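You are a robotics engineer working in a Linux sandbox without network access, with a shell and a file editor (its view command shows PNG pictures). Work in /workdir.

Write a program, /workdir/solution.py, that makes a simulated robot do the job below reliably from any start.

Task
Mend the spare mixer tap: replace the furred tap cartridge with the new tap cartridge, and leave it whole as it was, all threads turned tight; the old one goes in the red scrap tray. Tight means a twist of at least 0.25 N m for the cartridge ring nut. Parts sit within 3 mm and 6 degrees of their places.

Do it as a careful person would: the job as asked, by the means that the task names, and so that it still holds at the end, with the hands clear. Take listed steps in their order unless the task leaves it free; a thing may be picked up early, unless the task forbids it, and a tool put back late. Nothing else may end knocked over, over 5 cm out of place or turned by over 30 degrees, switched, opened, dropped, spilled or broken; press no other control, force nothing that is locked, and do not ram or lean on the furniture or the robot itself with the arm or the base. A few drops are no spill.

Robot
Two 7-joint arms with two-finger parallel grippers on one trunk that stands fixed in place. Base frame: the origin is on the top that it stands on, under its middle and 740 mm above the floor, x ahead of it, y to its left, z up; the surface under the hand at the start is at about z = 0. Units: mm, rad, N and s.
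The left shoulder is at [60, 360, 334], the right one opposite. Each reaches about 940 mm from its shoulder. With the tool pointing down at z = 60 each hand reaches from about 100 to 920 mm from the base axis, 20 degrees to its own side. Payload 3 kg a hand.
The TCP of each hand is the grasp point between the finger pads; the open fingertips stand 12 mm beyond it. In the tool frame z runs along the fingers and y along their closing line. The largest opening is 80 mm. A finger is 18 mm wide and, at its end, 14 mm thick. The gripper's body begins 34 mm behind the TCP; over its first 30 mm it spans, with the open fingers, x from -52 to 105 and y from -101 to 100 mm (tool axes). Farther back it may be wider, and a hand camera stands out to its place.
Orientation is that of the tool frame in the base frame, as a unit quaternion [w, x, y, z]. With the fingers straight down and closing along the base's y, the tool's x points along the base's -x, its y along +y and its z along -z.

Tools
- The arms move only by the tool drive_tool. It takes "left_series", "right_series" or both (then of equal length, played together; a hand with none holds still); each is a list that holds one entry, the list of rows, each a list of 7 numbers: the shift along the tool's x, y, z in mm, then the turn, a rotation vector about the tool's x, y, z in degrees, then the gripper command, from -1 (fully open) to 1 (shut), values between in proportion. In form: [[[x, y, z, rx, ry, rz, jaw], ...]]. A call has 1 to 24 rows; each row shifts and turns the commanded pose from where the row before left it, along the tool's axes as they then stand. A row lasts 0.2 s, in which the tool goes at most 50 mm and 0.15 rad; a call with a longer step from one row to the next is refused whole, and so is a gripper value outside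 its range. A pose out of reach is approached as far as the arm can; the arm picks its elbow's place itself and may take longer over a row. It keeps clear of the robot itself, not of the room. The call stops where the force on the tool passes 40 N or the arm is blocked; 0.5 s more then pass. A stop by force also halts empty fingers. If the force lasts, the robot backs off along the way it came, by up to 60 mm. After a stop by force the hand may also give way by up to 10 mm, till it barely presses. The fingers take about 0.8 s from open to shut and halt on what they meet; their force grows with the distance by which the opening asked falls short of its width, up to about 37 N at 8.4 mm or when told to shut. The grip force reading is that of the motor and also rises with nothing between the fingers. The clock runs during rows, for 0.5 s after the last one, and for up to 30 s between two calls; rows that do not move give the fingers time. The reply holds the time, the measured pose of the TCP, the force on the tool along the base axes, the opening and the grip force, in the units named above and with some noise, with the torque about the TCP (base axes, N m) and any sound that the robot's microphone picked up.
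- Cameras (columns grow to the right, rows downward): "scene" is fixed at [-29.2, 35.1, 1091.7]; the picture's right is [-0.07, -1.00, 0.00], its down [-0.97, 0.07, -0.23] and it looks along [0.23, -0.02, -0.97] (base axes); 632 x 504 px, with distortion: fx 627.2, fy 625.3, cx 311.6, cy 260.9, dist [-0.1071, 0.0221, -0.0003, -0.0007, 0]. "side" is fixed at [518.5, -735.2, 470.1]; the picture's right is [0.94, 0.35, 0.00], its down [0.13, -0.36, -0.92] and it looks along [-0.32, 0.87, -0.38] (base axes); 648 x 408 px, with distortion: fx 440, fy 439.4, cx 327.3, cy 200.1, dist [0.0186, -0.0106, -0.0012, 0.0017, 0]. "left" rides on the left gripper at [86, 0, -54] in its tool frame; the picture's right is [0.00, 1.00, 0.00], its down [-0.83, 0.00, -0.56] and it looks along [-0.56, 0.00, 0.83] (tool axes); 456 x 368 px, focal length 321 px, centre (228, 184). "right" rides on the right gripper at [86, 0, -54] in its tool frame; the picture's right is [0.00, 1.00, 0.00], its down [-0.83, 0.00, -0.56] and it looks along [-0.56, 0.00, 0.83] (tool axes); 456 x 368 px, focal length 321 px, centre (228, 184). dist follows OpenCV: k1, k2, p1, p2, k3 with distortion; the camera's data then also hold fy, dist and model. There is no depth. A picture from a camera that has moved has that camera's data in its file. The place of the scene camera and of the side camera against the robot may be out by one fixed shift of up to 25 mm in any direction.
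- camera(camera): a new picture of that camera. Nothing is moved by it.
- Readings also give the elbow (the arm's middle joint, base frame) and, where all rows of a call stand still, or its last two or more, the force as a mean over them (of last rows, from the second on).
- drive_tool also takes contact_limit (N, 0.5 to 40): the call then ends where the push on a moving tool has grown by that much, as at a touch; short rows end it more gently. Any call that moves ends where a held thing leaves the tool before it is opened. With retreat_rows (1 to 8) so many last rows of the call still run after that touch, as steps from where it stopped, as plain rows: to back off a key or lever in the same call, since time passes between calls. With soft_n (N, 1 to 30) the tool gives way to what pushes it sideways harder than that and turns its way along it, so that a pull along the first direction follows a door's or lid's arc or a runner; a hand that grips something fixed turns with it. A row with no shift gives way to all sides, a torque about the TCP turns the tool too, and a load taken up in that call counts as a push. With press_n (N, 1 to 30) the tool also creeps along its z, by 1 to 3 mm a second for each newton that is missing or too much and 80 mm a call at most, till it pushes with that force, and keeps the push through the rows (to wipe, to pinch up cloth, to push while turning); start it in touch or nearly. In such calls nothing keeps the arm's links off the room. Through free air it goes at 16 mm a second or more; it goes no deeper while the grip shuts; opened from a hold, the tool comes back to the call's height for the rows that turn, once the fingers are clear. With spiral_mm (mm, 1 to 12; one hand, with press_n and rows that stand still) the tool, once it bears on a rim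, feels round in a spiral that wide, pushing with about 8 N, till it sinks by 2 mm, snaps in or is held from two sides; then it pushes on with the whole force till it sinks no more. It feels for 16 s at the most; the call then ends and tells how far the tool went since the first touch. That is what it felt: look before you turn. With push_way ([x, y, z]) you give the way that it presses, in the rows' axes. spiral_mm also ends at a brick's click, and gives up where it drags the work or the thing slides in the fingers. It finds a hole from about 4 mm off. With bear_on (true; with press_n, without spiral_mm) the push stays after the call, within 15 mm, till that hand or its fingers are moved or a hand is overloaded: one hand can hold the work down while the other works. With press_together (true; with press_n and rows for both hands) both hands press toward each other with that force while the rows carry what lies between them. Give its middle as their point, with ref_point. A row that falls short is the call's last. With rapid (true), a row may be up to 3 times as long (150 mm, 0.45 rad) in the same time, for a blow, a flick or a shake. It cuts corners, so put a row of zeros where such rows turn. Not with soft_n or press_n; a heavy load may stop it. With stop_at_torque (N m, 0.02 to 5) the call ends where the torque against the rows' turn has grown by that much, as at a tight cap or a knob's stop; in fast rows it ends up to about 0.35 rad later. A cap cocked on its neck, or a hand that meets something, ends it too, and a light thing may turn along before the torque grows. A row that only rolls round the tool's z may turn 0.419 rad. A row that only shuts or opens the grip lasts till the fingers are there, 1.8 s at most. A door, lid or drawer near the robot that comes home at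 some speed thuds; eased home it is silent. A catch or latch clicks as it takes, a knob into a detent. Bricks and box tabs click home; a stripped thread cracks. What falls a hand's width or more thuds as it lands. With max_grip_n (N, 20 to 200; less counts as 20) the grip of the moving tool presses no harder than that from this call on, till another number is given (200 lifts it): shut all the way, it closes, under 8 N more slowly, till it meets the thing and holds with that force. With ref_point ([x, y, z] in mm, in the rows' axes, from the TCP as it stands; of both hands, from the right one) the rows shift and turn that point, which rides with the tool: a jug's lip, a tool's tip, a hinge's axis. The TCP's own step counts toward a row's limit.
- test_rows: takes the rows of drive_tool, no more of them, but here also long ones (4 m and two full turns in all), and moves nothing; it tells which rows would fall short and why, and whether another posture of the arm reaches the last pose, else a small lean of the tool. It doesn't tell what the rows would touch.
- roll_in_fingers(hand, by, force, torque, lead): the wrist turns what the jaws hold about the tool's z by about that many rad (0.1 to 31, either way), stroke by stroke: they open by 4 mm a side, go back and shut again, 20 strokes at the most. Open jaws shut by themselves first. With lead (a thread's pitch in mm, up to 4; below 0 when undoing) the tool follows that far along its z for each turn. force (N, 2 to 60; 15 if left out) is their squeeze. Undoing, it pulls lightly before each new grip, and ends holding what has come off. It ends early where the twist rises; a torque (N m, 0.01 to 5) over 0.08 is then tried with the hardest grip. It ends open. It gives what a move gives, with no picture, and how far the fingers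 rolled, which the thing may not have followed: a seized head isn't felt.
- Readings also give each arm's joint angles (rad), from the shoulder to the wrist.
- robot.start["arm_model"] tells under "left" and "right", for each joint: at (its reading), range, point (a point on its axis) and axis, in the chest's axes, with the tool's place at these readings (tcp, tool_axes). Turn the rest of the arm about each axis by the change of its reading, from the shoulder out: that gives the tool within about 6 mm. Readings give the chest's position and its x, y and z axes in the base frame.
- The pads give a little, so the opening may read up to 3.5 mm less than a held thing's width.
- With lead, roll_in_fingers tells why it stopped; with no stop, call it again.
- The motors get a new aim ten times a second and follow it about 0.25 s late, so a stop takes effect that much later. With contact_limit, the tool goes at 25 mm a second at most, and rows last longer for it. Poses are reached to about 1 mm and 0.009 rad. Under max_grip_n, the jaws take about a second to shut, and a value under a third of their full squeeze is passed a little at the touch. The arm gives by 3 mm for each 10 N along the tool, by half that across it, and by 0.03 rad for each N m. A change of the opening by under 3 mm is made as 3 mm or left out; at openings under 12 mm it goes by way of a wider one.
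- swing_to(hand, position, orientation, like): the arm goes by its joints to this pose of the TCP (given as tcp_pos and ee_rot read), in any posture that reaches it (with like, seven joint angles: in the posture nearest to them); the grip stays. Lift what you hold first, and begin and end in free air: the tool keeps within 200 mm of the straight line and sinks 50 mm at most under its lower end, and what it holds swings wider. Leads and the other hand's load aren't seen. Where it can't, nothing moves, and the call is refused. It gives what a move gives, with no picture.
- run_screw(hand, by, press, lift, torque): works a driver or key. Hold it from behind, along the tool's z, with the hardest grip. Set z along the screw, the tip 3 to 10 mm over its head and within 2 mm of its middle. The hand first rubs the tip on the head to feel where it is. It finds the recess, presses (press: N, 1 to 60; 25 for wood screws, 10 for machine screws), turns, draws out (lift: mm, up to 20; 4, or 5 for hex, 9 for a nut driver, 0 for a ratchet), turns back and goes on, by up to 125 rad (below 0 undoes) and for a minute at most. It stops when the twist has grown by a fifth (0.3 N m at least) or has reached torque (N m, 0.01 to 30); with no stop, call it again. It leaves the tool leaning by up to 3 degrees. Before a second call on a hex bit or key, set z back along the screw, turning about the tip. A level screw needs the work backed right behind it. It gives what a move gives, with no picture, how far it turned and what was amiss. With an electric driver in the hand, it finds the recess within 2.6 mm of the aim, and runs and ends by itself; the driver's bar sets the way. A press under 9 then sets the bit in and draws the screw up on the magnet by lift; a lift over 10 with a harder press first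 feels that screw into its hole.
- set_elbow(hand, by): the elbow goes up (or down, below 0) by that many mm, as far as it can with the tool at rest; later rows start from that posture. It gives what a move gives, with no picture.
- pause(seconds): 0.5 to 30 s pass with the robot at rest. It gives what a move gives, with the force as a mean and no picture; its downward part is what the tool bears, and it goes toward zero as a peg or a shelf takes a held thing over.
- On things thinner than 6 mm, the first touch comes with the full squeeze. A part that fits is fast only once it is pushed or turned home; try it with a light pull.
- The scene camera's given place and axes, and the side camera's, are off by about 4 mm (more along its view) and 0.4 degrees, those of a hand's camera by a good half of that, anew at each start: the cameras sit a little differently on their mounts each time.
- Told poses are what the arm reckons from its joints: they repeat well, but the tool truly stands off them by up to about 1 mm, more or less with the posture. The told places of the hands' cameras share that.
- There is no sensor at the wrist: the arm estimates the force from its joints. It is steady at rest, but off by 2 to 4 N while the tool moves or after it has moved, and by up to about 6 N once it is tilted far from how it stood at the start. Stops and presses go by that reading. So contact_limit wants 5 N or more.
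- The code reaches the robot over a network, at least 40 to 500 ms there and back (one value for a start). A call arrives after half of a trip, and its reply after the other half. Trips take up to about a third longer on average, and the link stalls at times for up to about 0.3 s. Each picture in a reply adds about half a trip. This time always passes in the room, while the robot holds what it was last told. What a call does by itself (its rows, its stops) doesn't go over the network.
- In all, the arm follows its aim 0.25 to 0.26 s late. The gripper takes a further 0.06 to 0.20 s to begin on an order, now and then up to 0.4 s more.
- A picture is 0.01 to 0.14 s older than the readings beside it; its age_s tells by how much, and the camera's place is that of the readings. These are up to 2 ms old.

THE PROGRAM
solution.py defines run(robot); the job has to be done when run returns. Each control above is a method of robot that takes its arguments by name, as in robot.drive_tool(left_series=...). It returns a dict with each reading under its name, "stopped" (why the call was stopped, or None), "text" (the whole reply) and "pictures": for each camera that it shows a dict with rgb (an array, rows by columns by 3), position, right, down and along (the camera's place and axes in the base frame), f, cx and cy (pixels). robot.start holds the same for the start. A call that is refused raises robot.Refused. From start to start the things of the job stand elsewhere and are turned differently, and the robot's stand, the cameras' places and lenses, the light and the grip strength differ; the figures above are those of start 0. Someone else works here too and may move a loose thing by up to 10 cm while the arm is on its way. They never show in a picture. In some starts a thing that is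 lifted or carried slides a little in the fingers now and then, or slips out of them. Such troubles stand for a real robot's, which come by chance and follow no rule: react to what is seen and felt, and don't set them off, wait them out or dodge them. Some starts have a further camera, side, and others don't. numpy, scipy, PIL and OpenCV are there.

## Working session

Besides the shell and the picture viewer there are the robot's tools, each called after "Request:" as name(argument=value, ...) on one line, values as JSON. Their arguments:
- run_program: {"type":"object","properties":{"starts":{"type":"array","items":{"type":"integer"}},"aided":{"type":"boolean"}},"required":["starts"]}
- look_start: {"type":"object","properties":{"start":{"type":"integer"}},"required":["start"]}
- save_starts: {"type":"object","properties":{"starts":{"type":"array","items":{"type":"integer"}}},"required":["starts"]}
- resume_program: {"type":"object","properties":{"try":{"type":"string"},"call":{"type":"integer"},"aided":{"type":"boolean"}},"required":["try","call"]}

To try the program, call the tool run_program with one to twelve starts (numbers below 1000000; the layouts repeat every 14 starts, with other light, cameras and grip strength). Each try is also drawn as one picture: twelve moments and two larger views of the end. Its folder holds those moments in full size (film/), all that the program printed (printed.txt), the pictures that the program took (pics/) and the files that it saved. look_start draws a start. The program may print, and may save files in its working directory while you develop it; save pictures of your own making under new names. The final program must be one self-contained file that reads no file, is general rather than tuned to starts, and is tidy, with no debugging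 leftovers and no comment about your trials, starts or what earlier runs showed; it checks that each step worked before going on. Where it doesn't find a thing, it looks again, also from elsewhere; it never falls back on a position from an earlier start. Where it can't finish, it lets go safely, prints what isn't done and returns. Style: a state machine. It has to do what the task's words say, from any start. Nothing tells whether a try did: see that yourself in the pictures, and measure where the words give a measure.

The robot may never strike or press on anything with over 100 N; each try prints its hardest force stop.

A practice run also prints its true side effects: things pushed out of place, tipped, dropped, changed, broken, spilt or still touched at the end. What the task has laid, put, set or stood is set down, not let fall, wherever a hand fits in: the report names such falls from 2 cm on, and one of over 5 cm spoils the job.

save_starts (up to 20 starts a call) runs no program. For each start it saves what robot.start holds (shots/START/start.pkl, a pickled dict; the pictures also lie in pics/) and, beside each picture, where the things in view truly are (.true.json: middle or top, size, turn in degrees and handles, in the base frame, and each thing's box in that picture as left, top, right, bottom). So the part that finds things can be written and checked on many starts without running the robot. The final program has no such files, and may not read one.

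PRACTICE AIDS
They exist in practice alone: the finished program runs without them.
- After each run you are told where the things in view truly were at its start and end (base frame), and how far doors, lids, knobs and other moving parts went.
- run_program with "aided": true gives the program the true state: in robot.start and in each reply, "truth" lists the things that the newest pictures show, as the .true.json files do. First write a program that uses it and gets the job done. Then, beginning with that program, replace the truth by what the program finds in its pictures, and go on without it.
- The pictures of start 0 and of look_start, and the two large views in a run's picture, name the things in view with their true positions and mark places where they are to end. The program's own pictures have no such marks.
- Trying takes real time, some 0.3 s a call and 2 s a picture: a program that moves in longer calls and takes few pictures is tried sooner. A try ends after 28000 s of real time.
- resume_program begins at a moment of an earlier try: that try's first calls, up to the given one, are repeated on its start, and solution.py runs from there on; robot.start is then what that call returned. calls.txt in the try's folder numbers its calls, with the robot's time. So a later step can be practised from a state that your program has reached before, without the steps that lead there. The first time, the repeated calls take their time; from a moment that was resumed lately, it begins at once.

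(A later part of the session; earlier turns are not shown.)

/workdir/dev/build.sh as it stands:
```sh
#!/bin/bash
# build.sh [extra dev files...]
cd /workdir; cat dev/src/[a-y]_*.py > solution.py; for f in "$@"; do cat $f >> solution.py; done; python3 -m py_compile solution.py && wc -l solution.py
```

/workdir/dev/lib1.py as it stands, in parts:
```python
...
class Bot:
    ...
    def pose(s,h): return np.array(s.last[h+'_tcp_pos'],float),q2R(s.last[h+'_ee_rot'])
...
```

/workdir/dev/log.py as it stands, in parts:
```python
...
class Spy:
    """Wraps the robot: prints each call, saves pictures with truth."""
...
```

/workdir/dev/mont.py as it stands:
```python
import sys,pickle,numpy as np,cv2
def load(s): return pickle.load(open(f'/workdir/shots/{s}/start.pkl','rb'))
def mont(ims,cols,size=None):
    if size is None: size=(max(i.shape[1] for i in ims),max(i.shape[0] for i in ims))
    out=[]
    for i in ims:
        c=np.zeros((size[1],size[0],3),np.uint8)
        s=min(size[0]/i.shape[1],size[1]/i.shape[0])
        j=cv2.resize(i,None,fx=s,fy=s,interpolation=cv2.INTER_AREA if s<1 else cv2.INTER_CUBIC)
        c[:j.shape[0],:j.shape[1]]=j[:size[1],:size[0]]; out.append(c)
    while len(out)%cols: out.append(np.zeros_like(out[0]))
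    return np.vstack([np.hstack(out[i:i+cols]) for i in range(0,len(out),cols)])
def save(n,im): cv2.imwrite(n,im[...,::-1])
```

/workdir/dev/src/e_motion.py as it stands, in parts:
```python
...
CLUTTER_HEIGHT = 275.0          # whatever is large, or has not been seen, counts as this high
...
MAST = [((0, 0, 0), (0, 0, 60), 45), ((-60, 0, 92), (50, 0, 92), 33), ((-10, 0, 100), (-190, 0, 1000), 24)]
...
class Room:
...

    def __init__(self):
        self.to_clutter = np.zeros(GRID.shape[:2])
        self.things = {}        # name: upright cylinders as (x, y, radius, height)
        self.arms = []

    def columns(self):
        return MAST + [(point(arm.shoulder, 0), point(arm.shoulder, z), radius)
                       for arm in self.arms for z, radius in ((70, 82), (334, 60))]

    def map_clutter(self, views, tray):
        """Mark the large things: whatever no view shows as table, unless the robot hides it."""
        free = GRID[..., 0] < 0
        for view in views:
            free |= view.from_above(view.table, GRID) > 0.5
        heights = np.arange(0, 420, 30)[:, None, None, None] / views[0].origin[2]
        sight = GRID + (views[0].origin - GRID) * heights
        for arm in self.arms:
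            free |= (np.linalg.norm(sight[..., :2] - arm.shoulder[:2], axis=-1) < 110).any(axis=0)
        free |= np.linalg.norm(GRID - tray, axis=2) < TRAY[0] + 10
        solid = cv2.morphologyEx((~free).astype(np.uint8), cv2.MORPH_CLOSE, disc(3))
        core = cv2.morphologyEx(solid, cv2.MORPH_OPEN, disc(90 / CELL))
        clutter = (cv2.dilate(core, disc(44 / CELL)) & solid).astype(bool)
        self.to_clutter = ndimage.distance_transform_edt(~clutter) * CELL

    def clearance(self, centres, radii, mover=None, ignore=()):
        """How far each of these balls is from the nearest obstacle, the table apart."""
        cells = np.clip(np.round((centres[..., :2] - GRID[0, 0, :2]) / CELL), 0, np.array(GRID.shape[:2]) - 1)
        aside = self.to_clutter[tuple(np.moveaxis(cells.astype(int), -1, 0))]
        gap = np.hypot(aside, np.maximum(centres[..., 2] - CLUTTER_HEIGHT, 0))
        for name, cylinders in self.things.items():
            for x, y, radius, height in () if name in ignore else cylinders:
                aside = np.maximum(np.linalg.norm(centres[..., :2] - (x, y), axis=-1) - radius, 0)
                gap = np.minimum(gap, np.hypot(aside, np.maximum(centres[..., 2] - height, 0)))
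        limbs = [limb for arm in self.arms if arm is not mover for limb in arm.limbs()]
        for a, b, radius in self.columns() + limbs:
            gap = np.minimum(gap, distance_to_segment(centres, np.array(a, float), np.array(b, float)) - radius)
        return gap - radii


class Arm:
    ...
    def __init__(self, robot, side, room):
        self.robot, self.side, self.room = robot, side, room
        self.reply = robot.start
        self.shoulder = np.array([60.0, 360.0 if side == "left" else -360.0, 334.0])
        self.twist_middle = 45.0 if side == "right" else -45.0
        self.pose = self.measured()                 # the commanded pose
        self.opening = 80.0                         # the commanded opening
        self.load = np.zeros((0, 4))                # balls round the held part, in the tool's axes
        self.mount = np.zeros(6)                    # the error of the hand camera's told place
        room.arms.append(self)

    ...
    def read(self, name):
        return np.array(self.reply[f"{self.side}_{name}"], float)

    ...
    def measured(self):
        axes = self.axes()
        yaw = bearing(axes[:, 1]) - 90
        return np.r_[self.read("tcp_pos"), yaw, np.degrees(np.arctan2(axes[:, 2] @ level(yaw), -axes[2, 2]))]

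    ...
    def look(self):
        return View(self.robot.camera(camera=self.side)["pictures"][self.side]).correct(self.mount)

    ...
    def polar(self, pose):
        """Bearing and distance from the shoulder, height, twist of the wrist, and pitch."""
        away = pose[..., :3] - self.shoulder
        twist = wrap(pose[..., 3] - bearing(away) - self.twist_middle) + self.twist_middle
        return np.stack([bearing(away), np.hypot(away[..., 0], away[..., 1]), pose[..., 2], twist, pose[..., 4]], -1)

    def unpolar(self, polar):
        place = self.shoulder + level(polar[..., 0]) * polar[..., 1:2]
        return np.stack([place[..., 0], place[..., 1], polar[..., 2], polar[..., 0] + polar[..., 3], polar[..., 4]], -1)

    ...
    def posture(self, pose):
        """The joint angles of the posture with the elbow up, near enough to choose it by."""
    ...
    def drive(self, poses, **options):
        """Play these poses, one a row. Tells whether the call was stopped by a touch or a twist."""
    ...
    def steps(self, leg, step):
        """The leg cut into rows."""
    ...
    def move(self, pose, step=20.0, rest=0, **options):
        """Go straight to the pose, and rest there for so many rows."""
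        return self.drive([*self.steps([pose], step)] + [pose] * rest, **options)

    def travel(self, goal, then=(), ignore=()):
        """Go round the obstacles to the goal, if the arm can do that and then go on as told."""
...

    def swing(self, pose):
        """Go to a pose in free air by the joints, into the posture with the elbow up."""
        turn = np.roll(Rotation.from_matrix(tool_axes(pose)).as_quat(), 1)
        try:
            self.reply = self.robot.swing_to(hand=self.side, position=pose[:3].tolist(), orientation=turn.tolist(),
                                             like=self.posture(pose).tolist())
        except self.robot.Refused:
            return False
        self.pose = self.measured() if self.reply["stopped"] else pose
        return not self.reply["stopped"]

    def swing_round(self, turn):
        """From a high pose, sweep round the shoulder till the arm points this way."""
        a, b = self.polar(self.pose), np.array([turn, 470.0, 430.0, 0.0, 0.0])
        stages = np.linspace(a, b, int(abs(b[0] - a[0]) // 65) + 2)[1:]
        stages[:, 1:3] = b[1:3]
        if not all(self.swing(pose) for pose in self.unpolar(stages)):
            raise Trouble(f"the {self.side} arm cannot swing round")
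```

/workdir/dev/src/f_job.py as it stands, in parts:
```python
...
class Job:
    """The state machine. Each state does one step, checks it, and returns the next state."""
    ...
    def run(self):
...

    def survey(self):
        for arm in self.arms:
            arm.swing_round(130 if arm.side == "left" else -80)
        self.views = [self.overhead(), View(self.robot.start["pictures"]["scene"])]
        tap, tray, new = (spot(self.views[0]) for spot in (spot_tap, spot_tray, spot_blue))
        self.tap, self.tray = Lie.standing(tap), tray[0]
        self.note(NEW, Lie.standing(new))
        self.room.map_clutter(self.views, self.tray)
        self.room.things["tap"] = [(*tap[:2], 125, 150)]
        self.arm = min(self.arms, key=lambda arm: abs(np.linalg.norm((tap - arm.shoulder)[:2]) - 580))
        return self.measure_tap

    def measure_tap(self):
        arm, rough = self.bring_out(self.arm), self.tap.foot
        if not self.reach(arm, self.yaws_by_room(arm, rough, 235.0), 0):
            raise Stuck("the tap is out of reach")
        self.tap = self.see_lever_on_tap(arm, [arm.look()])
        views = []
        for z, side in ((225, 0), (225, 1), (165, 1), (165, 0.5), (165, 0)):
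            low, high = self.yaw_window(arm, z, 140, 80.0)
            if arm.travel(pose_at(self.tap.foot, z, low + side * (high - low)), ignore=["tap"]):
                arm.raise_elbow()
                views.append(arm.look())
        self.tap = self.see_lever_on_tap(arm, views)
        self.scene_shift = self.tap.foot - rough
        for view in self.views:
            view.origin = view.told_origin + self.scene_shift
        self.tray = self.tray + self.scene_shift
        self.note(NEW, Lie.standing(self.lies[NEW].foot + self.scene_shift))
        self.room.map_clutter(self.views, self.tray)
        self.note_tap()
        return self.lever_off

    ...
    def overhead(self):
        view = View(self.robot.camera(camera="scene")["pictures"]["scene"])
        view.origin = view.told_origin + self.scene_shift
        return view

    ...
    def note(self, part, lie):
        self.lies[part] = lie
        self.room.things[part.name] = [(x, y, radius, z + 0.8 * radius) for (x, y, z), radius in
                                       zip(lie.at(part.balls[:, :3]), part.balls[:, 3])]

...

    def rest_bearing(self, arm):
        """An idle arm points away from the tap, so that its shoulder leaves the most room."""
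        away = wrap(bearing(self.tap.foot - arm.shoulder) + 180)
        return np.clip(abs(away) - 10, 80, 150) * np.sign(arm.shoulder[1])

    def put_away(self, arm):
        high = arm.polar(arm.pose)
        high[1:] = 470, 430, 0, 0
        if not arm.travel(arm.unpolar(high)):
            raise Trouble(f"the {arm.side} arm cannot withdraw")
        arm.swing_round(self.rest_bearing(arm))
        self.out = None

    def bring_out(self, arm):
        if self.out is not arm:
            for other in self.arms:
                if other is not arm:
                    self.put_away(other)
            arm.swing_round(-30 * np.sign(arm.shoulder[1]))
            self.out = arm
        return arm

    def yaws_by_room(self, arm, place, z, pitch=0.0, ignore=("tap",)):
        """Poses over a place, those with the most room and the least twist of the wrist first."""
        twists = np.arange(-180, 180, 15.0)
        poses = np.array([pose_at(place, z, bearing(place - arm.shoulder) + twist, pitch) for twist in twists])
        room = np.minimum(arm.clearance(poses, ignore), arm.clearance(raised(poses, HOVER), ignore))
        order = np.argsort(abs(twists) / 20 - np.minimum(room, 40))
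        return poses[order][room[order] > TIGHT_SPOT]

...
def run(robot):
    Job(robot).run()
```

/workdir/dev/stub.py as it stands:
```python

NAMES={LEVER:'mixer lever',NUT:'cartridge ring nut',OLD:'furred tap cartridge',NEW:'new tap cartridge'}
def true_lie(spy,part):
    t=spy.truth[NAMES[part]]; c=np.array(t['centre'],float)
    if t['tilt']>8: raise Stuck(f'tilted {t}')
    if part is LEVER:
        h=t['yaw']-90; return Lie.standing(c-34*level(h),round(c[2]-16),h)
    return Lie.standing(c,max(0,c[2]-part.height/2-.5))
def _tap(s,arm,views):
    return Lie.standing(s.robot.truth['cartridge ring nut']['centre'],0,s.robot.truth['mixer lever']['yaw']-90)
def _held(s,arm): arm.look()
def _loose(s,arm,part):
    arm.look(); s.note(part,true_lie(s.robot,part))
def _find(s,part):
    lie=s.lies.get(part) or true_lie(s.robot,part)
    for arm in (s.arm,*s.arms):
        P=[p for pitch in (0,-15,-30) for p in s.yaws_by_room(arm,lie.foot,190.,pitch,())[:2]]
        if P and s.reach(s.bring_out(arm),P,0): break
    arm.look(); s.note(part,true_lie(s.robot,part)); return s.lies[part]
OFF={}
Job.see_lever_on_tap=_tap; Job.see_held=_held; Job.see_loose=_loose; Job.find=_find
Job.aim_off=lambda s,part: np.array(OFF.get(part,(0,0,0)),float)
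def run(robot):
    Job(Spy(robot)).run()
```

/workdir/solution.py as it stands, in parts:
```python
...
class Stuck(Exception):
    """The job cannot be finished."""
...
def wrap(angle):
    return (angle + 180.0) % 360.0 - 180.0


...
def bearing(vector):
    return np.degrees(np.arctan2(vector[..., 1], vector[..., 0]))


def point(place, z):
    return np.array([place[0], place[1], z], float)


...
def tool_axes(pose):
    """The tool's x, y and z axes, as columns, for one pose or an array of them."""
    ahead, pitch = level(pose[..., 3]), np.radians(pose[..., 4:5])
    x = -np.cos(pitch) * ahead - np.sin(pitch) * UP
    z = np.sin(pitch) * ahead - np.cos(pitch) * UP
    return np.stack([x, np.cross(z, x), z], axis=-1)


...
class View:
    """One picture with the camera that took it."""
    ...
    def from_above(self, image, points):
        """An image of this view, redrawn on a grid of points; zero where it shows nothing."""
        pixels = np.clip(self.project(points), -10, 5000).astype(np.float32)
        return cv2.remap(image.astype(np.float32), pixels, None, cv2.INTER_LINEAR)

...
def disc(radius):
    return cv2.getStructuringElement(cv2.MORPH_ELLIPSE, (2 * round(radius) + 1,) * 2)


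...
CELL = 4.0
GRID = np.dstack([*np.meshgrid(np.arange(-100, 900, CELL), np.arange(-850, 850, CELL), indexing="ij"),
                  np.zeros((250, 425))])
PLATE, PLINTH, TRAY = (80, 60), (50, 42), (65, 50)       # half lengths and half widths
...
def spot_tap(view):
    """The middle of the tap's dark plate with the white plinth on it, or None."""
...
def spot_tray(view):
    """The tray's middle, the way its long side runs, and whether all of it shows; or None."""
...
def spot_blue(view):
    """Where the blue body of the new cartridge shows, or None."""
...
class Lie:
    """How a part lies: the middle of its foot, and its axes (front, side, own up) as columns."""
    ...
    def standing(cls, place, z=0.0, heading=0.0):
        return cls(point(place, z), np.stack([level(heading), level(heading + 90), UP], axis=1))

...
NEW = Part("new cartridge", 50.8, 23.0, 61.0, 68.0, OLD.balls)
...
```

View /workdir/dev/m1.png

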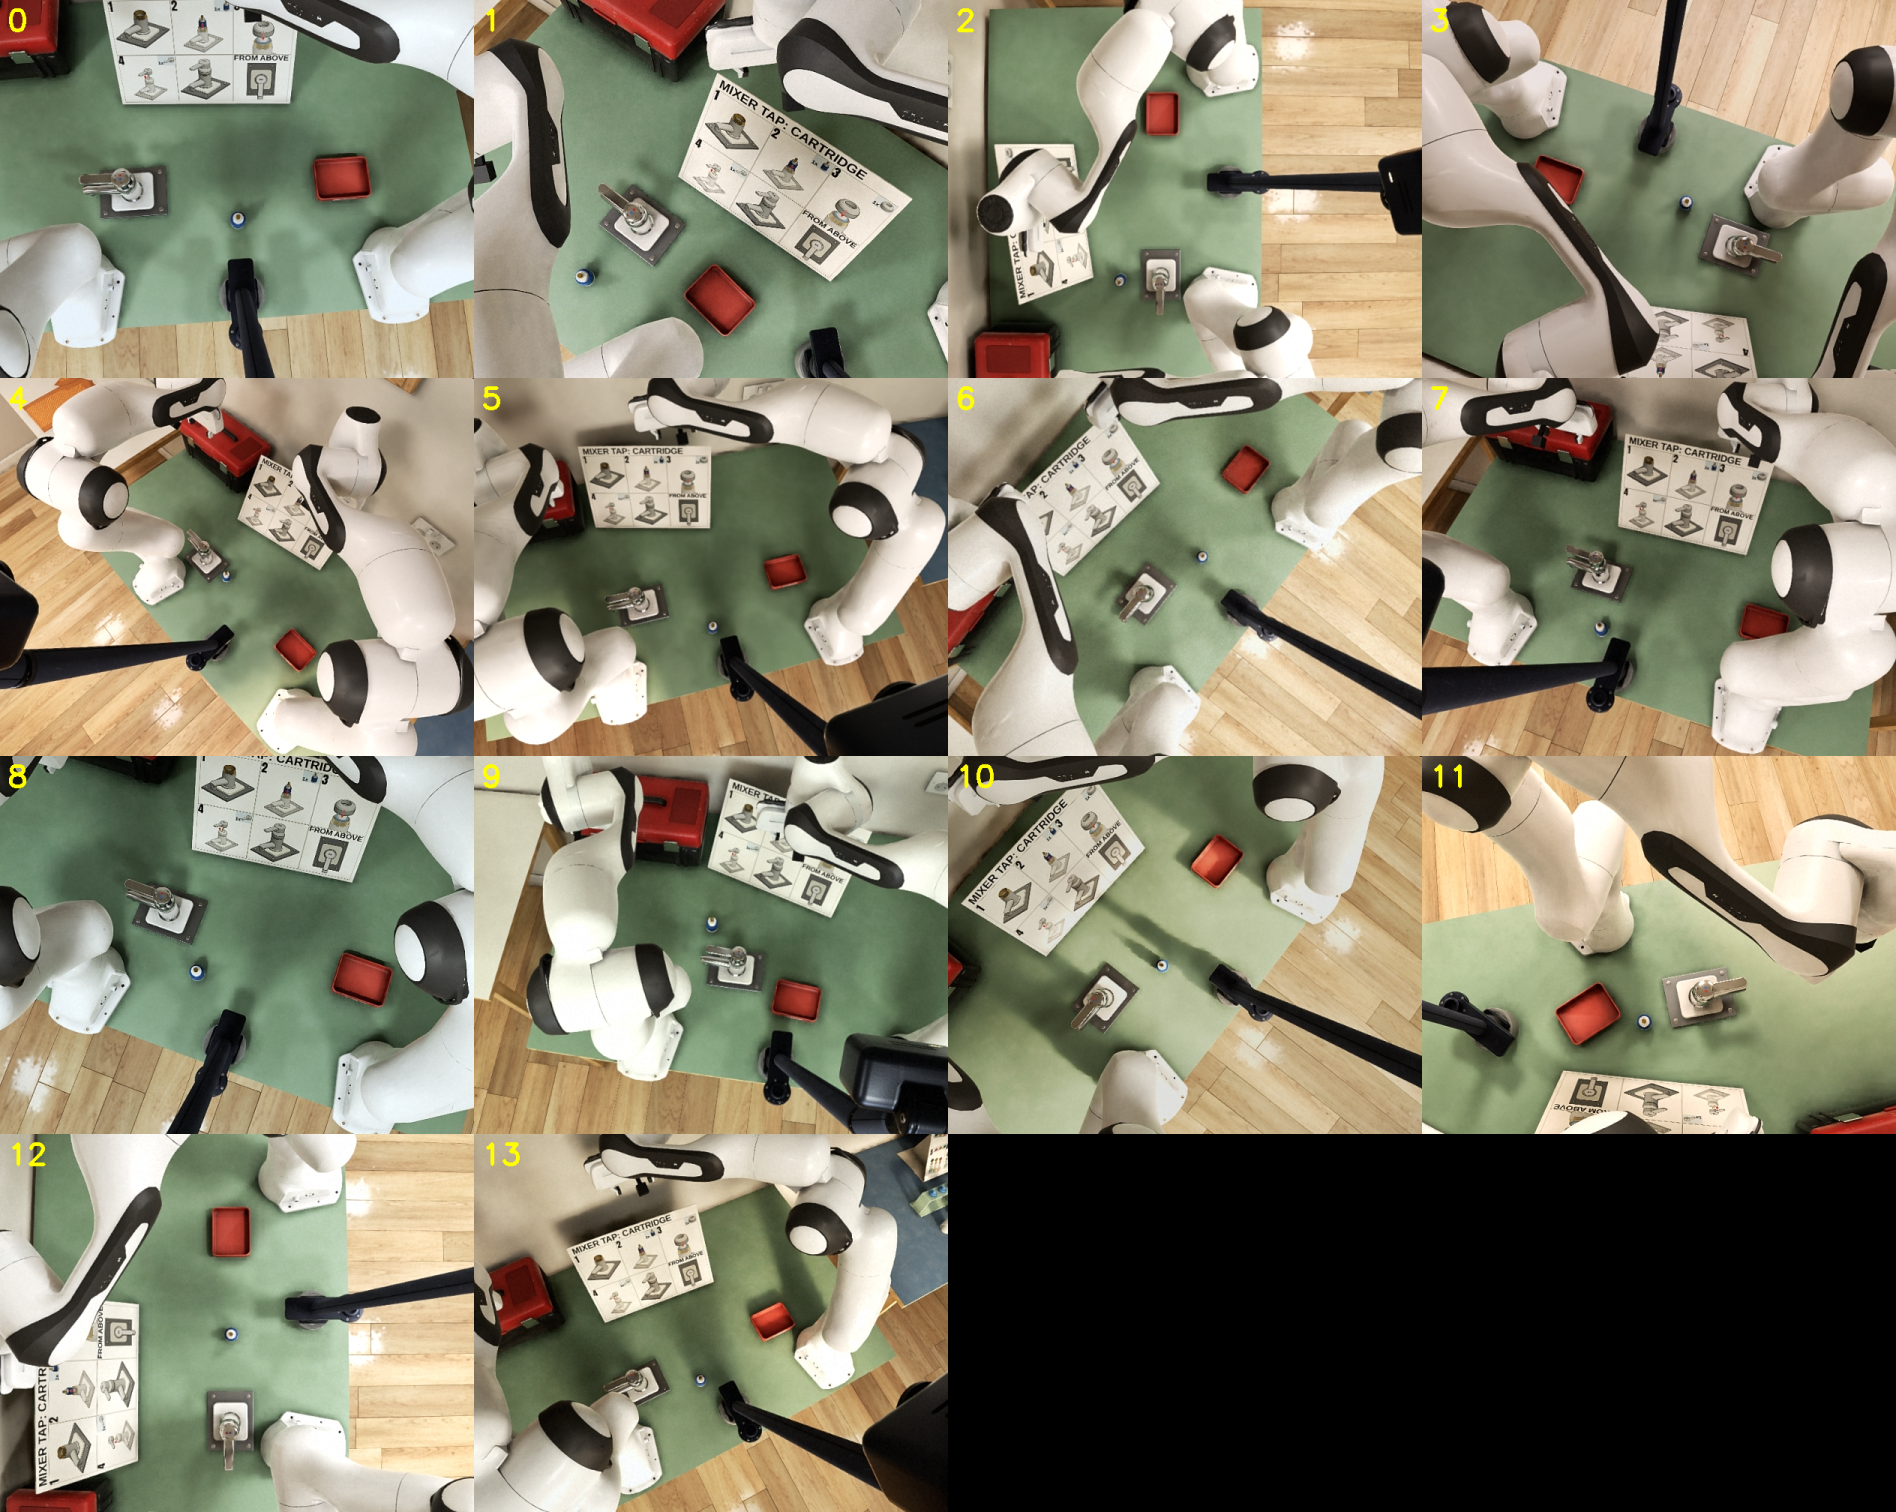

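```bash
cd /workdir; python3 - <<'E'
import re
p='dev/src/e_motion.py'; s=open(p).read()
old=s[s.index('    def __init__(self):\n        self.to_clutter'):s.index('        for name, cylinders in self.things.items():')]
new='''    def __init__(self):
        self.to_clutter = self.to_wall = np.zeros(GRID.shape[:2])
        self.things = {}        # name: upright cylinders as (x, y, radius, height)
        self.arms = []

    def columns(self):
        return MAST + [(point(arm.shoulder, 0), point(arm.shoulder, z), radius)
                       for arm in self.arms for z, radius in ((70, 82), (334, 60))]

    def map(self, views, small):
        """Mark the large things, which no view shows as table, and the area where no wall can be."""
        seen = np.zeros(GRID.shape[:2], bool)
        for view in views:
            near = np.linalg.norm((GRID - view.origin)[..., :2], axis=2) < 1.3 * view.origin[2]
            seen |= near & (view.from_above(view.table, GRID) > 0.5)
        seen = cv2.morphologyEx(seen.astype(np.uint8), cv2.MORPH_OPEN, disc(2)).astype(bool)
        inside = cv2.morphologyEx(seen.astype(np.uint8), cv2.MORPH_OPEN, disc(6)).astype(bool)
        free = seen | (GRID[..., 0] < 0)
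        for place, radius in small:
            free |= np.linalg.norm(GRID - place, axis=2) < radius
        sight = GRID + (views[0].origin - GRID) * np.arange(0, 420, 30)[:, None, None, None] / views[0].origin[2]
        for arm in self.arms:
            free |= (np.linalg.norm(sight[..., :2] - arm.shoulder[:2], axis=-1) < 110).any(axis=0)
            inside |= np.linalg.norm(GRID - point(arm.shoulder, 0), axis=2) < 150
            inside |= np.linalg.norm(GRID - point(arm.home, 0), axis=2) < 130
        solid = cv2.morphologyEx((~free).astype(np.uint8), cv2.MORPH_CLOSE, disc(3))
        core = cv2.morphologyEx(solid, cv2.MORPH_OPEN, disc(90 / CELL))
        self.to_clutter = ndimage.distance_transform_edt((cv2.dilate(core, disc(44 / CELL)) & solid) == 0) * CELL
        hull = cv2.convexHull(np.argwhere(inside)[:, ::-1].astype(np.int32))
        self.to_wall = ndimage.distance_transform_edt(cv2.fillConvexPoly(np.zeros_like(solid), hull, 1)) * CELL

    def clearance(self, centres, radii, mover=None, ignore=()):
        """How far each of these balls is from the nearest obstacle, the table apart."""
        cells = np.clip(np.round((centres[..., :2] - GRID[0, 0, :2]) / CELL), 0, np.array(GRID.shape[:2]) - 1)
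        cells = tuple(np.moveaxis(cells.astype(int), -1, 0))
        gap = np.hypot(self.to_clutter[cells], np.maximum(centres[..., 2] - CLUTTER_HEIGHT, 0))
        gap = np.minimum(gap, self.to_wall[cells])
'''
s=s.replace(old,new)
s=s.replace('''        self.pose = self.measured()                 # the commanded pose
''','''        self.pose = self.home = self.measured()     # the commanded pose, and the one at the start
''')
old=s[s.index('    def swing(self, pose):'):]
new='''    def swing(self, pose):
        """Go to a pose in free air by the joints, into the posture with the elbow up."""
        turn = np.roll(Rotation.from_matrix(tool_axes(pose)).as_quat(), 1)
        try:
            self.reply = self.robot.swing_to(hand=self.side, position=pose[:3].tolist(), orientation=turn.tolist(),
                                             like=self.posture(pose).tolist())
        except self.robot.Refused:
            return
        self.pose = pose
        if self.reply["stopped"]:
            raise Stuck(f"the {self.side} arm has met something: {self.reply['stopped']}")

    def aloft(self, turn):
        """The high pose in which the arm points this way."""
        return self.unpolar(np.stack(np.broadcast_arrays(turn, 420.0, 430.0, 0.0, 0.0), axis=-1))

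    def sweep(self, turn):
        """Sweep round the shoulder till the arm points this way: slowly and by feel, as it may be unseen."""
        start = self.polar(self.pose)
        for end in np.linspace(start[0], turn, int(abs(turn - start[0]) // 50) + 2)[1:]:
            touched = self.drive(self.steps(self.aloft(np.linspace(self.polar(self.pose)[0], end, 9))[1:], 40.0),
                                 contact_limit=14)
            if touched:
                self.move(self.aloft(self.polar(self.pose)[0] - 8 * np.sign(turn - start[0])))
            self.swing(self.pose)
            if touched:
                return
'''
s=s.replace(old,new)
open(p,'w').write(s)

p='dev/src/f_job.py'; s=open(p).read()
old=s[s.index('    def survey(self):'):s.index('    def measure_tap(self):')]
new='''    def survey(self):
        self.views = [View(self.robot.start["pictures"][name]) for name in ("scene", "left", "right")]
        tap = spot_tap(self.views[0])
        self.tap = Lie.standing(tap)
        self.arm = min(self.arms, key=lambda arm: abs(np.linalg.norm((tap - arm.shoulder)[:2]) - 580))
        self.room.things["tap"] = [(*tap[:2], 125, 150)]
        self.tray = spot_tray(self.views[0])[0]
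        self.map_room()
        self.bring_out(self.arm)
        self.views.insert(0, self.overhead())
        self.tray = spot_tray(self.views[0])[0]
        self.note(NEW, Lie.standing(spot_blue(self.views[0])))
        self.map_room()
        return self.measure_tap

    def map_room(self):
        self.room.map(self.views, [(self.tray, TRAY[0] + 10), (self.tap.foot, PLATE[0] + 10)])

'''
s=s.replace(old,new)
s=s.replace('''        for view in self.views:
            view.origin = view.told_origin + self.scene_shift
''','''        for view in self.views[:2]:
            view.origin = view.told_origin + self.scene_shift
        self.views += views + [self.overhead()]
''').replace("        self.room.map_clutter(self.views, self.tray)\n","        self.map_room()\n")
old=s[s.index('    def rest_bearing(self, arm):'):s.index('    def yaws_by_room')]
new='''    def put_away(self, arm):
        """An idle arm goes up and aside; one beside the tap points away from it, to leave the most room."""
        outward, to_tap = np.sign(arm.shoulder[1]), self.tap.foot - arm.shoulder
        poses = arm.aloft(outward * np.arange(20.0, -70, -10))
        if not any(arm.travel(pose) for pose in poses[arm.clearance(poses) > arm.ROOMY]):
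            if not arm.travel(arm.home):
                raise Stuck(f"the {arm.side} arm cannot withdraw")
        arm.swing(arm.pose)
        if np.linalg.norm(to_tap[:2]) < 420:
            arm.way_back = arm.polar(arm.pose)[0]
            arm.sweep(outward * np.clip(abs(wrap(bearing(to_tap) + 180)) - 10, 80, 150))

    def bring_out(self, arm):
        if self.out is not arm:
            for other in self.arms:
                if other is not arm:
                    self.put_away(other)
            if arm.way_back is not None:
                for turn in np.linspace(arm.polar(arm.pose)[0], arm.way_back, 4)[1:]:
                    arm.swing(arm.aloft(turn))
            self.out, arm.way_back = arm, None
        return arm

'''
s=s.replace(old,new)
open(p,'w').write(s)
p='dev/src/e_motion.py'; s=open(p).read()
s=s.replace('''        self.opening = 80.0 ''','''        self.way_back = None                        # where its sweep out of the way began
        self.opening = 80.0 ''')
open(p,'w').write(s)
E
dev/build.sh
cat > dev/t4.py <<'E'
import sys,time; sys.path.insert(0,'/workdir'); sys.path.insert(0,'/workdir/dev')
from solution import *
from mont import *
class R: pass
ims=[]
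for s in map(int,sys.argv[1:]):
    r=R(); r.start=load(s); j=Job(r)
    j.views=[View(r.start["pictures"][n]) for n in ("scene","left","right")]
    tap=spot_tap(j.views[0]); j.tap=Lie.standing(tap); j.tray=spot_tray(j.views[0])[0]
    j.room.things["tap"] = [(*tap[:2], 125, 150)]
    t=time.time(); j.map_room(); t=time.time()-t
    im=np.dstack([j.views[0].from_above(j.views[0].rgb[...,k],GRID) for k in range(3)])
    im[j.room.to_clutter==0]=im[j.room.to_clutter==0]*.5+[127,0,0]
    im[j.room.to_wall==0]=im[j.room.to_wall==0]*.5+[0,0,127]
    im=im.astype(np.uint8)[::-1,::-1].copy(); cv2.putText(im,str(s),(5,25),0,.8,(255,255,0),2); ims.append(im)
    print(s,round(t,1),[ (a.side[0],np.round(a.clearance(a.aloft(np.sign(a.shoulder[1])*np.arange(20.,-70,-10)))).astype(int).tolist(),int(a.clearance(a.home[None])[0])) for a in j.arms])
save('/workdir/dev/m1.png',mont(ims,4))
E
python3 dev/t4.py 0 1 2 3 4 5 6 7 8 9 10 11 12 13 15 25 29 39 43 53
```

```text
1018 solution.py
0 0.2 [('l', [118, 133, 149, 87, 20, -1, 4, 0, 31], 100), ('r', [-27, 36, 101, 140, 146, 149, 150, 156, 140], 142)]
1 0.2 [('l', [114, 130, 58, -17, -55, -49, -53, -37, -23], 108), ('r', [-60, -60, -54, -40, -27, 44, 117, 135, 140], 127)]
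2 0.1 [('l', [135, 149, 83, 16, -16, -33, -27, -33, -17], 102), ('r', [-27, 25, 101, 142, 142, 143, 143, 158, 144], 78)]
3 0.1 [('l', [143, 110, 35, -36, -44, -43, -36, -34, -21], 100), ('r', [-45, -27, 26, 93, 124, 140, 145, 145, 148], 137)]
4 0.2 [('l', [168, 145, 85, 10, -42, -36, -42, -23, -10], 164), ('r', [-60, -54, -27, 26, 101, 121, 136, 150, 148], 121)]
5 0.2 [('l', [124, 126, 117, 59, 43, 48, 43, 35, 37], 100), ('r', [-27, 41, 113, 176, 184, 176, 164, 156, 140], 117)]
6 0.2 [('l', [66, 119, 120, 135, 144, 145, 140, 142, 137], 127), ('r', [49, 110, 146, 152, 142, 143, 141, 146, 140], 75)]
7 0.2 [('l', [97, 147, 164, 162, 143, 145, 147, 154, 140], 90), ('r', [6, 70, 140, 142, 142, 143, 149, 156, 140], 55)]
8 0.2 [('l', [126, 141, 152, 112, 97, 74, 62, 56, 55], 101), ('r', [-60, -41, -19, 54, 110, 127, 141, 154, 140], 60)]
9 0.2 [('l', [81, 73, 79, 25, -17, -22, -17, -22, -10], 81), ('r', [-46, -27, 48, 59, 81, 113, 149, 156, 140], 82)]
10 0.2 [('l', [135, 149, 152, 115, 94, 101, 90, 73, 69], 137), ('r', [-27, -18, 45, 112, 139, 148, 145, 156, 140], 131)]
11 0.2 [('l', [108, 123, 51, -20, -44, -47, -47, -46, -30], 82), ('r', [-60, -60, -60, -54, -27, 34, 106, 121, 136], 109)]
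12 0.2 [('l', [119, 134, 84, 20, 2, 5, 3, 1, 8], 72), ('r', [-54, -27, 41, 108, 124, 140, 152, 160, 144], 110)]
13 0.2 [('l', [118, 133, 147, 97, 86, 90, 73, 58, 56], 110), ('r', [9, 81, 157, 155, 143, 144, 148, 160, 144], 104)]
15 0.2 [('l', [124, 138, 141, 76, 37, 26, 25, 20, 25], 97), ('r', [-60, -60, -60, -48, -27, 44, 108, 123, 138], 58)]
25 0.2 [('l', [123, 138, 127, 51, -11, -16, -15, -3, 13], 108), ('r', [-60, -60, -56, -36, -21, 47, 117, 131, 140], 120)]
29 0.2 [('l', [122, 138, 144, 84, 57, 50, 49, 40, 41], 126), ('r', [-60, -60, -60, -54, -27, 36, 106, 121, 136], 66)]
39 0.1 [('l', [123, 136, 65, -7, -42, -39, -41, -38, -23], 109), ('r', [-60, -60, -60, -54, -27, 39, 107, 121, 136], 108)]
43 0.2 [('l', [123, 138, 110, 46, 20, 27, 21, 25, 29], 94), ('r', [-60, -60, -60, -46, -27, 46, 108, 123, 138], 91)]
53 0.2 [('l', [119, 134, 105, 72, 40, 22, 17, 13, 17], 36), ('r', [-60, -60, -60, -54, -27, 22, 95, 118, 133], 42)]
```

View /workdir/dev/m1.png

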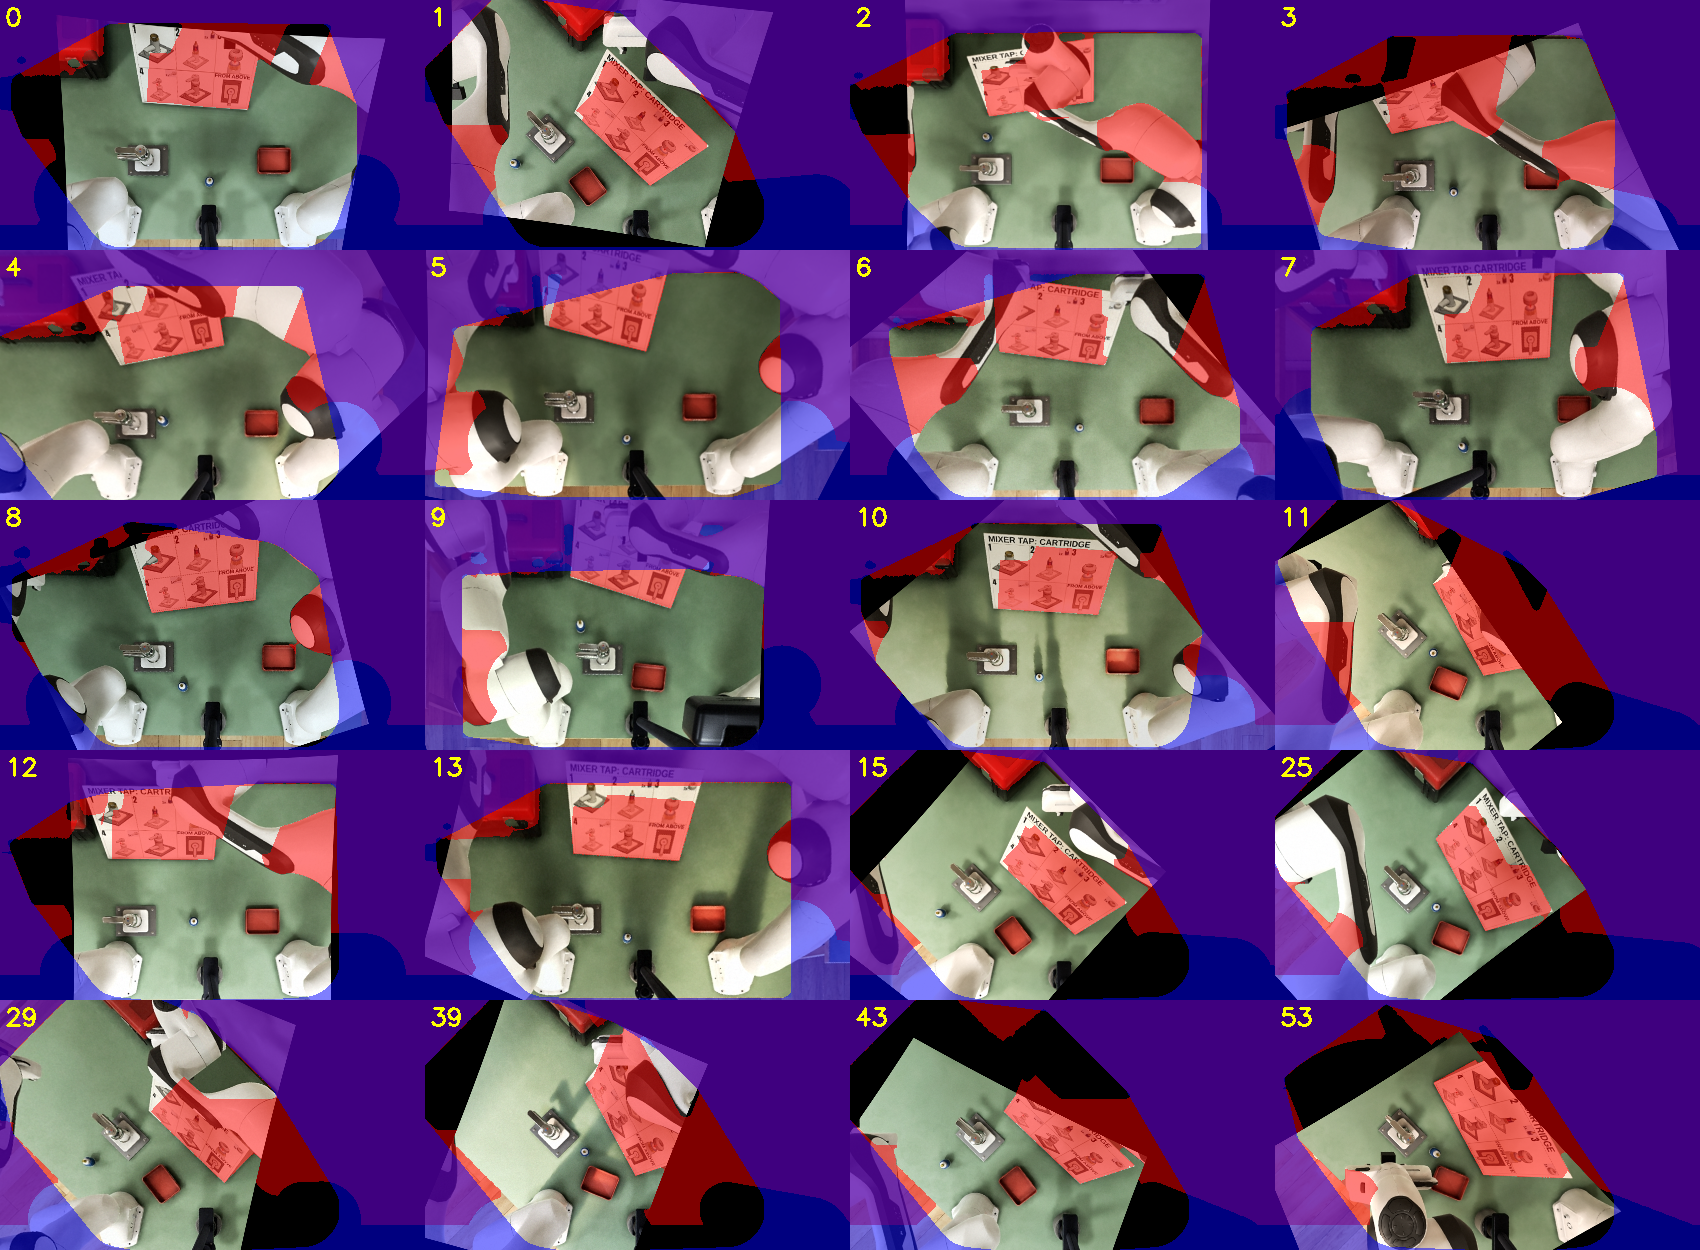

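```bash
cd /workdir; python3 - <<'E'
p='dev/src/e_motion.py'; s=open(p).read()
old=s[s.index('    def map(self, views, small):'):s.index('        for place, radius in small:')]
new='''    def map(self, views, close_views, small):
        """Mark the large things, which no overhead view shows as table, and the area where no wall can be."""
        seen = np.any([view.from_above(view.table, GRID) > 0.5 for view in views], axis=0)
        beyond = views[0].from_above(np.ones(views[0].rgb.shape[:2]), GRID) < 1
        for view in close_views:
            near = np.linalg.norm((GRID - view.origin)[..., :2], axis=2) < 1.3 * view.origin[2]
            seen |= beyond & near & (view.from_above(view.table, GRID) > 0.5)
        inside = cv2.morphologyEx(seen.astype(np.uint8), cv2.MORPH_OPEN, disc(6)).astype(bool)
        free = seen | (GRID[..., 0] < 0)
'''
s=s.replace(old,new)
s=s.replace("np.minimum(gap, self.to_wall[cells])","np.minimum(gap, self.to_wall[cells] - 20)")
s=s.replace("point(arm.shoulder, 0), axis=2) < 150","point(arm.shoulder, 0), axis=2) < 170").replace("point(arm.home, 0), axis=2) < 130","point(arm.home, 0), axis=2) < 140")
open(p,'w').write(s)
p='dev/src/f_job.py'; s=open(p).read()
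s=s.replace('''        self.views = [View(self.robot.start["pictures"][name]) for name in ("scene", "left", "right")]
''','''        self.views = [View(self.robot.start["pictures"]["scene"])]
        self.close_views = [View(self.robot.start["pictures"][arm.side]) for arm in self.arms]
''')
s=s.replace('''        self.bring_out(self.arm)
        self.views.insert(0''','''        for arm in sorted(self.arms, key=lambda arm: arm is self.arm):
            self.put_away(arm)
        self.views.insert(0''')
s=s.replace("self.room.map(self.views, [","self.room.map(self.views, self.close_views, [")
s=s.replace('''        for view in self.views[:2]:
            view.origin = view.told_origin + self.scene_shift
        self.views += views + [self.overhead()]
''','''        for view in self.views:
            view.origin = view.told_origin + self.scene_shift
        self.views.append(self.overhead())
        self.close_views += views
''')
s=s.replace('''        outward, to_tap = np.sign(arm.shoulder[1]), self.tap.foot - arm.shoulder
        poses = arm.aloft(outward * np.arange(20.0, -70, -10))
''','''        if arm.way_back is not None:
            return
        outward, to_tap = np.sign(arm.shoulder[1]), self.tap.foot - arm.shoulder
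        poses = arm.aloft(outward * np.arange(30.0, -70, -10))
''').replace('''        arm.swing(arm.pose)
        if np.linalg.norm(to_tap[:2]) < 420:
            arm.way_back = arm.polar(arm.pose)[0]
''','''        arm.swing(arm.pose)
        arm.way_back = arm.polar(arm.pose)[0]
        if np.linalg.norm(to_tap[:2]) < 420:
''').replace('''        if self.out is not arm:
            for other in self.arms:
                if other is not arm:
                    self.put_away(other)
            if arm.way_back is not None:
                for turn in np.linspace(arm.polar(arm.pose)[0], arm.way_back, 4)[1:]:
                    arm.swing(arm.aloft(turn))
            self.out, arm.way_back = arm, None
        return arm
''','''        for other in self.arms:
            if other is not arm:
                self.put_away(other)
        if arm.way_back is not None:
            turn = arm.polar(arm.pose)[0]
            for turn in np.linspace(turn, arm.way_back, int(np.ceil(abs(turn - arm.way_back) / 50)) + 1)[1:]:
                arm.swing(arm.aloft(turn))
        self.out, arm.way_back = arm, None
        return arm
''')
open(p,'w').write(s)
p='dev/stub.py'; s=open(p).read()
s=s.replace("Job(Spy(robot)).run()","Job(Spy(robot,VERBOSE)).run()").replace("OFF={}","OFF={}; VERBOSE=True")
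open(p,'w').write(s)
E
dev/build.sh dev/log.py dev/stub.py
```

```text
1081 solution.py
```

Request:
run_program(starts=[15], aided=true)

```text
start 15: the program ran to its end; ended at 79 s after 42 calls; force stops 0; side effects: mixer lever is still touched; picture: runs/022_start15/film.png
truly, at the start (base frame, mm): new tap cartridge middle [250.0, 476.0, 34.0], turned -90.0 degrees; cartridge ring nut middle [354.0, 339.0, 96.0], turned 135.0 degrees; mixer lever middle [377.0, 363.0, 129.0], turned 135.0 degrees; scrap dish top [162.0, 190.0, 4.0], turned 37.0 degrees; leaflet middle [380.0, 26.0, 133.0], turned -134.0 degrees
truly, at the end (base frame, mm): new tap cartridge middle [250.0, 476.0, 34.0], turned -90.0 degrees; cartridge ring nut middle [354.0, 339.0, 96.0], turned 135.0 degrees; mixer lever middle [378.0, 363.0, 156.0], turned 135.0 degrees; furred tap cartridge middle [354.0, 339.0, 95.0], turned 135.0 degrees; scrap dish top [162.0, 190.0, 4.0], turned 37.0 degrees; red scrap tray middle [162.0, 190.0, 13.0], turned 37.0 degrees; leaflet middle [380.0, 26.0, 133.0], turned -134.0 degrees
truly, parts that move: third socket switch turns from -7 (shut) to 7 (open) degrees: -7 at the start, -7 to -7 on the way, -7 at the end; fourth socket switch turns from -7 (shut) to 7 (open) degrees: 7 at the start, 7 to 7 on the way, 7 at the end
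ive r t52 [343.6 342.3 235.1] 68.0 -0.1 F[-1.2 -0.2 -1.6] Mz-0.02 o80.0 g0 q3 0.2  
  16 pic right ['measure_tap', 'run'] new ta [250, 476, 34] -90 0 | cartri [354, 339, 96] 135 0 | mixer  [377, 363, 129] 135 0
  18 drive r t55 [353.7 339.  224.9] -12.7 0.0 F[ 0.7  1.7 -0.3] Mz0.01 o80.0 g0 q3 0.0  
  19 pic right ['measure_tap', 'run'] new ta [250, 476, 34] -90 0 | cartri [354, 339, 96] 135 0 | mixer  [377, 363, 129] 135 0
  21 drive r t59 [353.8 338.7 225.1] 127.3 0.1 F[0.3 0.1 1. ] Mz-0.07 o80.0 g0 q3 0.4  
  22 pic right ['measure_tap', 'run'] new ta [250, 476, 34] -90 0 | cartri [354, 339, 96] 135 0 | mixer  [377, 363, 129] 135 0
  24 drive r t61 [354.3 339.  166.2] 127.0 0.1 F[-2.1  0.9  0.7] Mz-0.04 o80.0 g0 q3 0.4  
  25 pic right ['measure_tap', 'run'] new ta [250, 476, 34] -90 0 | cartri [354, 339, 96] 135 0 | mixer  [377, 363, 129] 135 0
  27 drive r t63 [353.6 339.4 165.9] 57.1 0.1 F[-0.8  0.6  1.1] Mz-0.03 o80.0 g0 q3 0.2  
  28 pic right ['measure_tap', 'run'] new ta [250, 476, 34] -90 0 | cartri [354, 339, 96] 135 0 | mixer  [377, 363, 129] 135 0
  30 drive r t66 [354.1 339.  165. ] -12.7 0.0 F[ 0.2 -1.1 -1.1] Mz0.0 o80.0 g0 q3 -0.0  
  31 pic right ['measure_tap', 'run'] new ta [250, 476, 34] -90 0 | cartri [354, 339, 96] 135 0 | mixer  [377, 363, 129] 135 0
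  32 pic scene ['measure_tap', 'run'] new ta [250, 476, 34] -90 0 | cartri [354, 339, 96] 135 0 | mixer  [377, 363, 129] 135 0
state lever_off
  33 drive r t68 [353.9 339.2 165. ] -12.7 0.0 F[ 0.4 -0.3 -2. ] Mz-0.01 o68.0 g0 q3 -0.0  
  35 drive r t71 [353.8 339.1 173.4] 45.3 0.1 F[-0.7  0.7 -0.8] Mz-0.01 o68.0 g0 q3 0.1  
  36 pic right ['grip_on_tap', 'lever_off'] new ta [250, 476, 34] -90 0 | cartri [354, 339, 96] 135 0 | mixer  [377, 363, 129] 135 0
  37 drive r t74 [353.7 339.1 128. ] 45.0 0.1 F[-0.2  1.4  0.1] Mz0.08 o68.0 g0 q3 0.1  
  38 pic right ['grip_on_tap', 'lever_off'] new ta [250, 476, 34] -90 0 | cartri [354, 339, 96] 135 0 | mixer  [377, 363, 129] 135 0
  39 drive r t76 [353.4 339.4 128.1] 45.0 0.1 F[-0.3  0.9  0.1] Mz0.07 o41.9 g39 q3 0.1  
  40 pic right ['grip_on_tap', 'lever_off'] new ta [250, 476, 34] -90 0 | cartri [354, 339, 96] 135 0 | mixer  [377, 363, 129] 135 0
  41 drive r t78 [353.7 339.  155.1] 45.0 0.1 F[-1.5  0.1 -3.5] Mz-0.07 o41.9 g39 q3 0.1  ['heard: pop']
  42 pic right ['_held', 'pull_off'] new ta [250, 476, 34] -90 0 | cartri [354, 339, 96] 135 0 | mixer  [378, 363, 156] 135 0 | furred [354, 339, 95] 135 0
Not done: there is no room for the lever
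```

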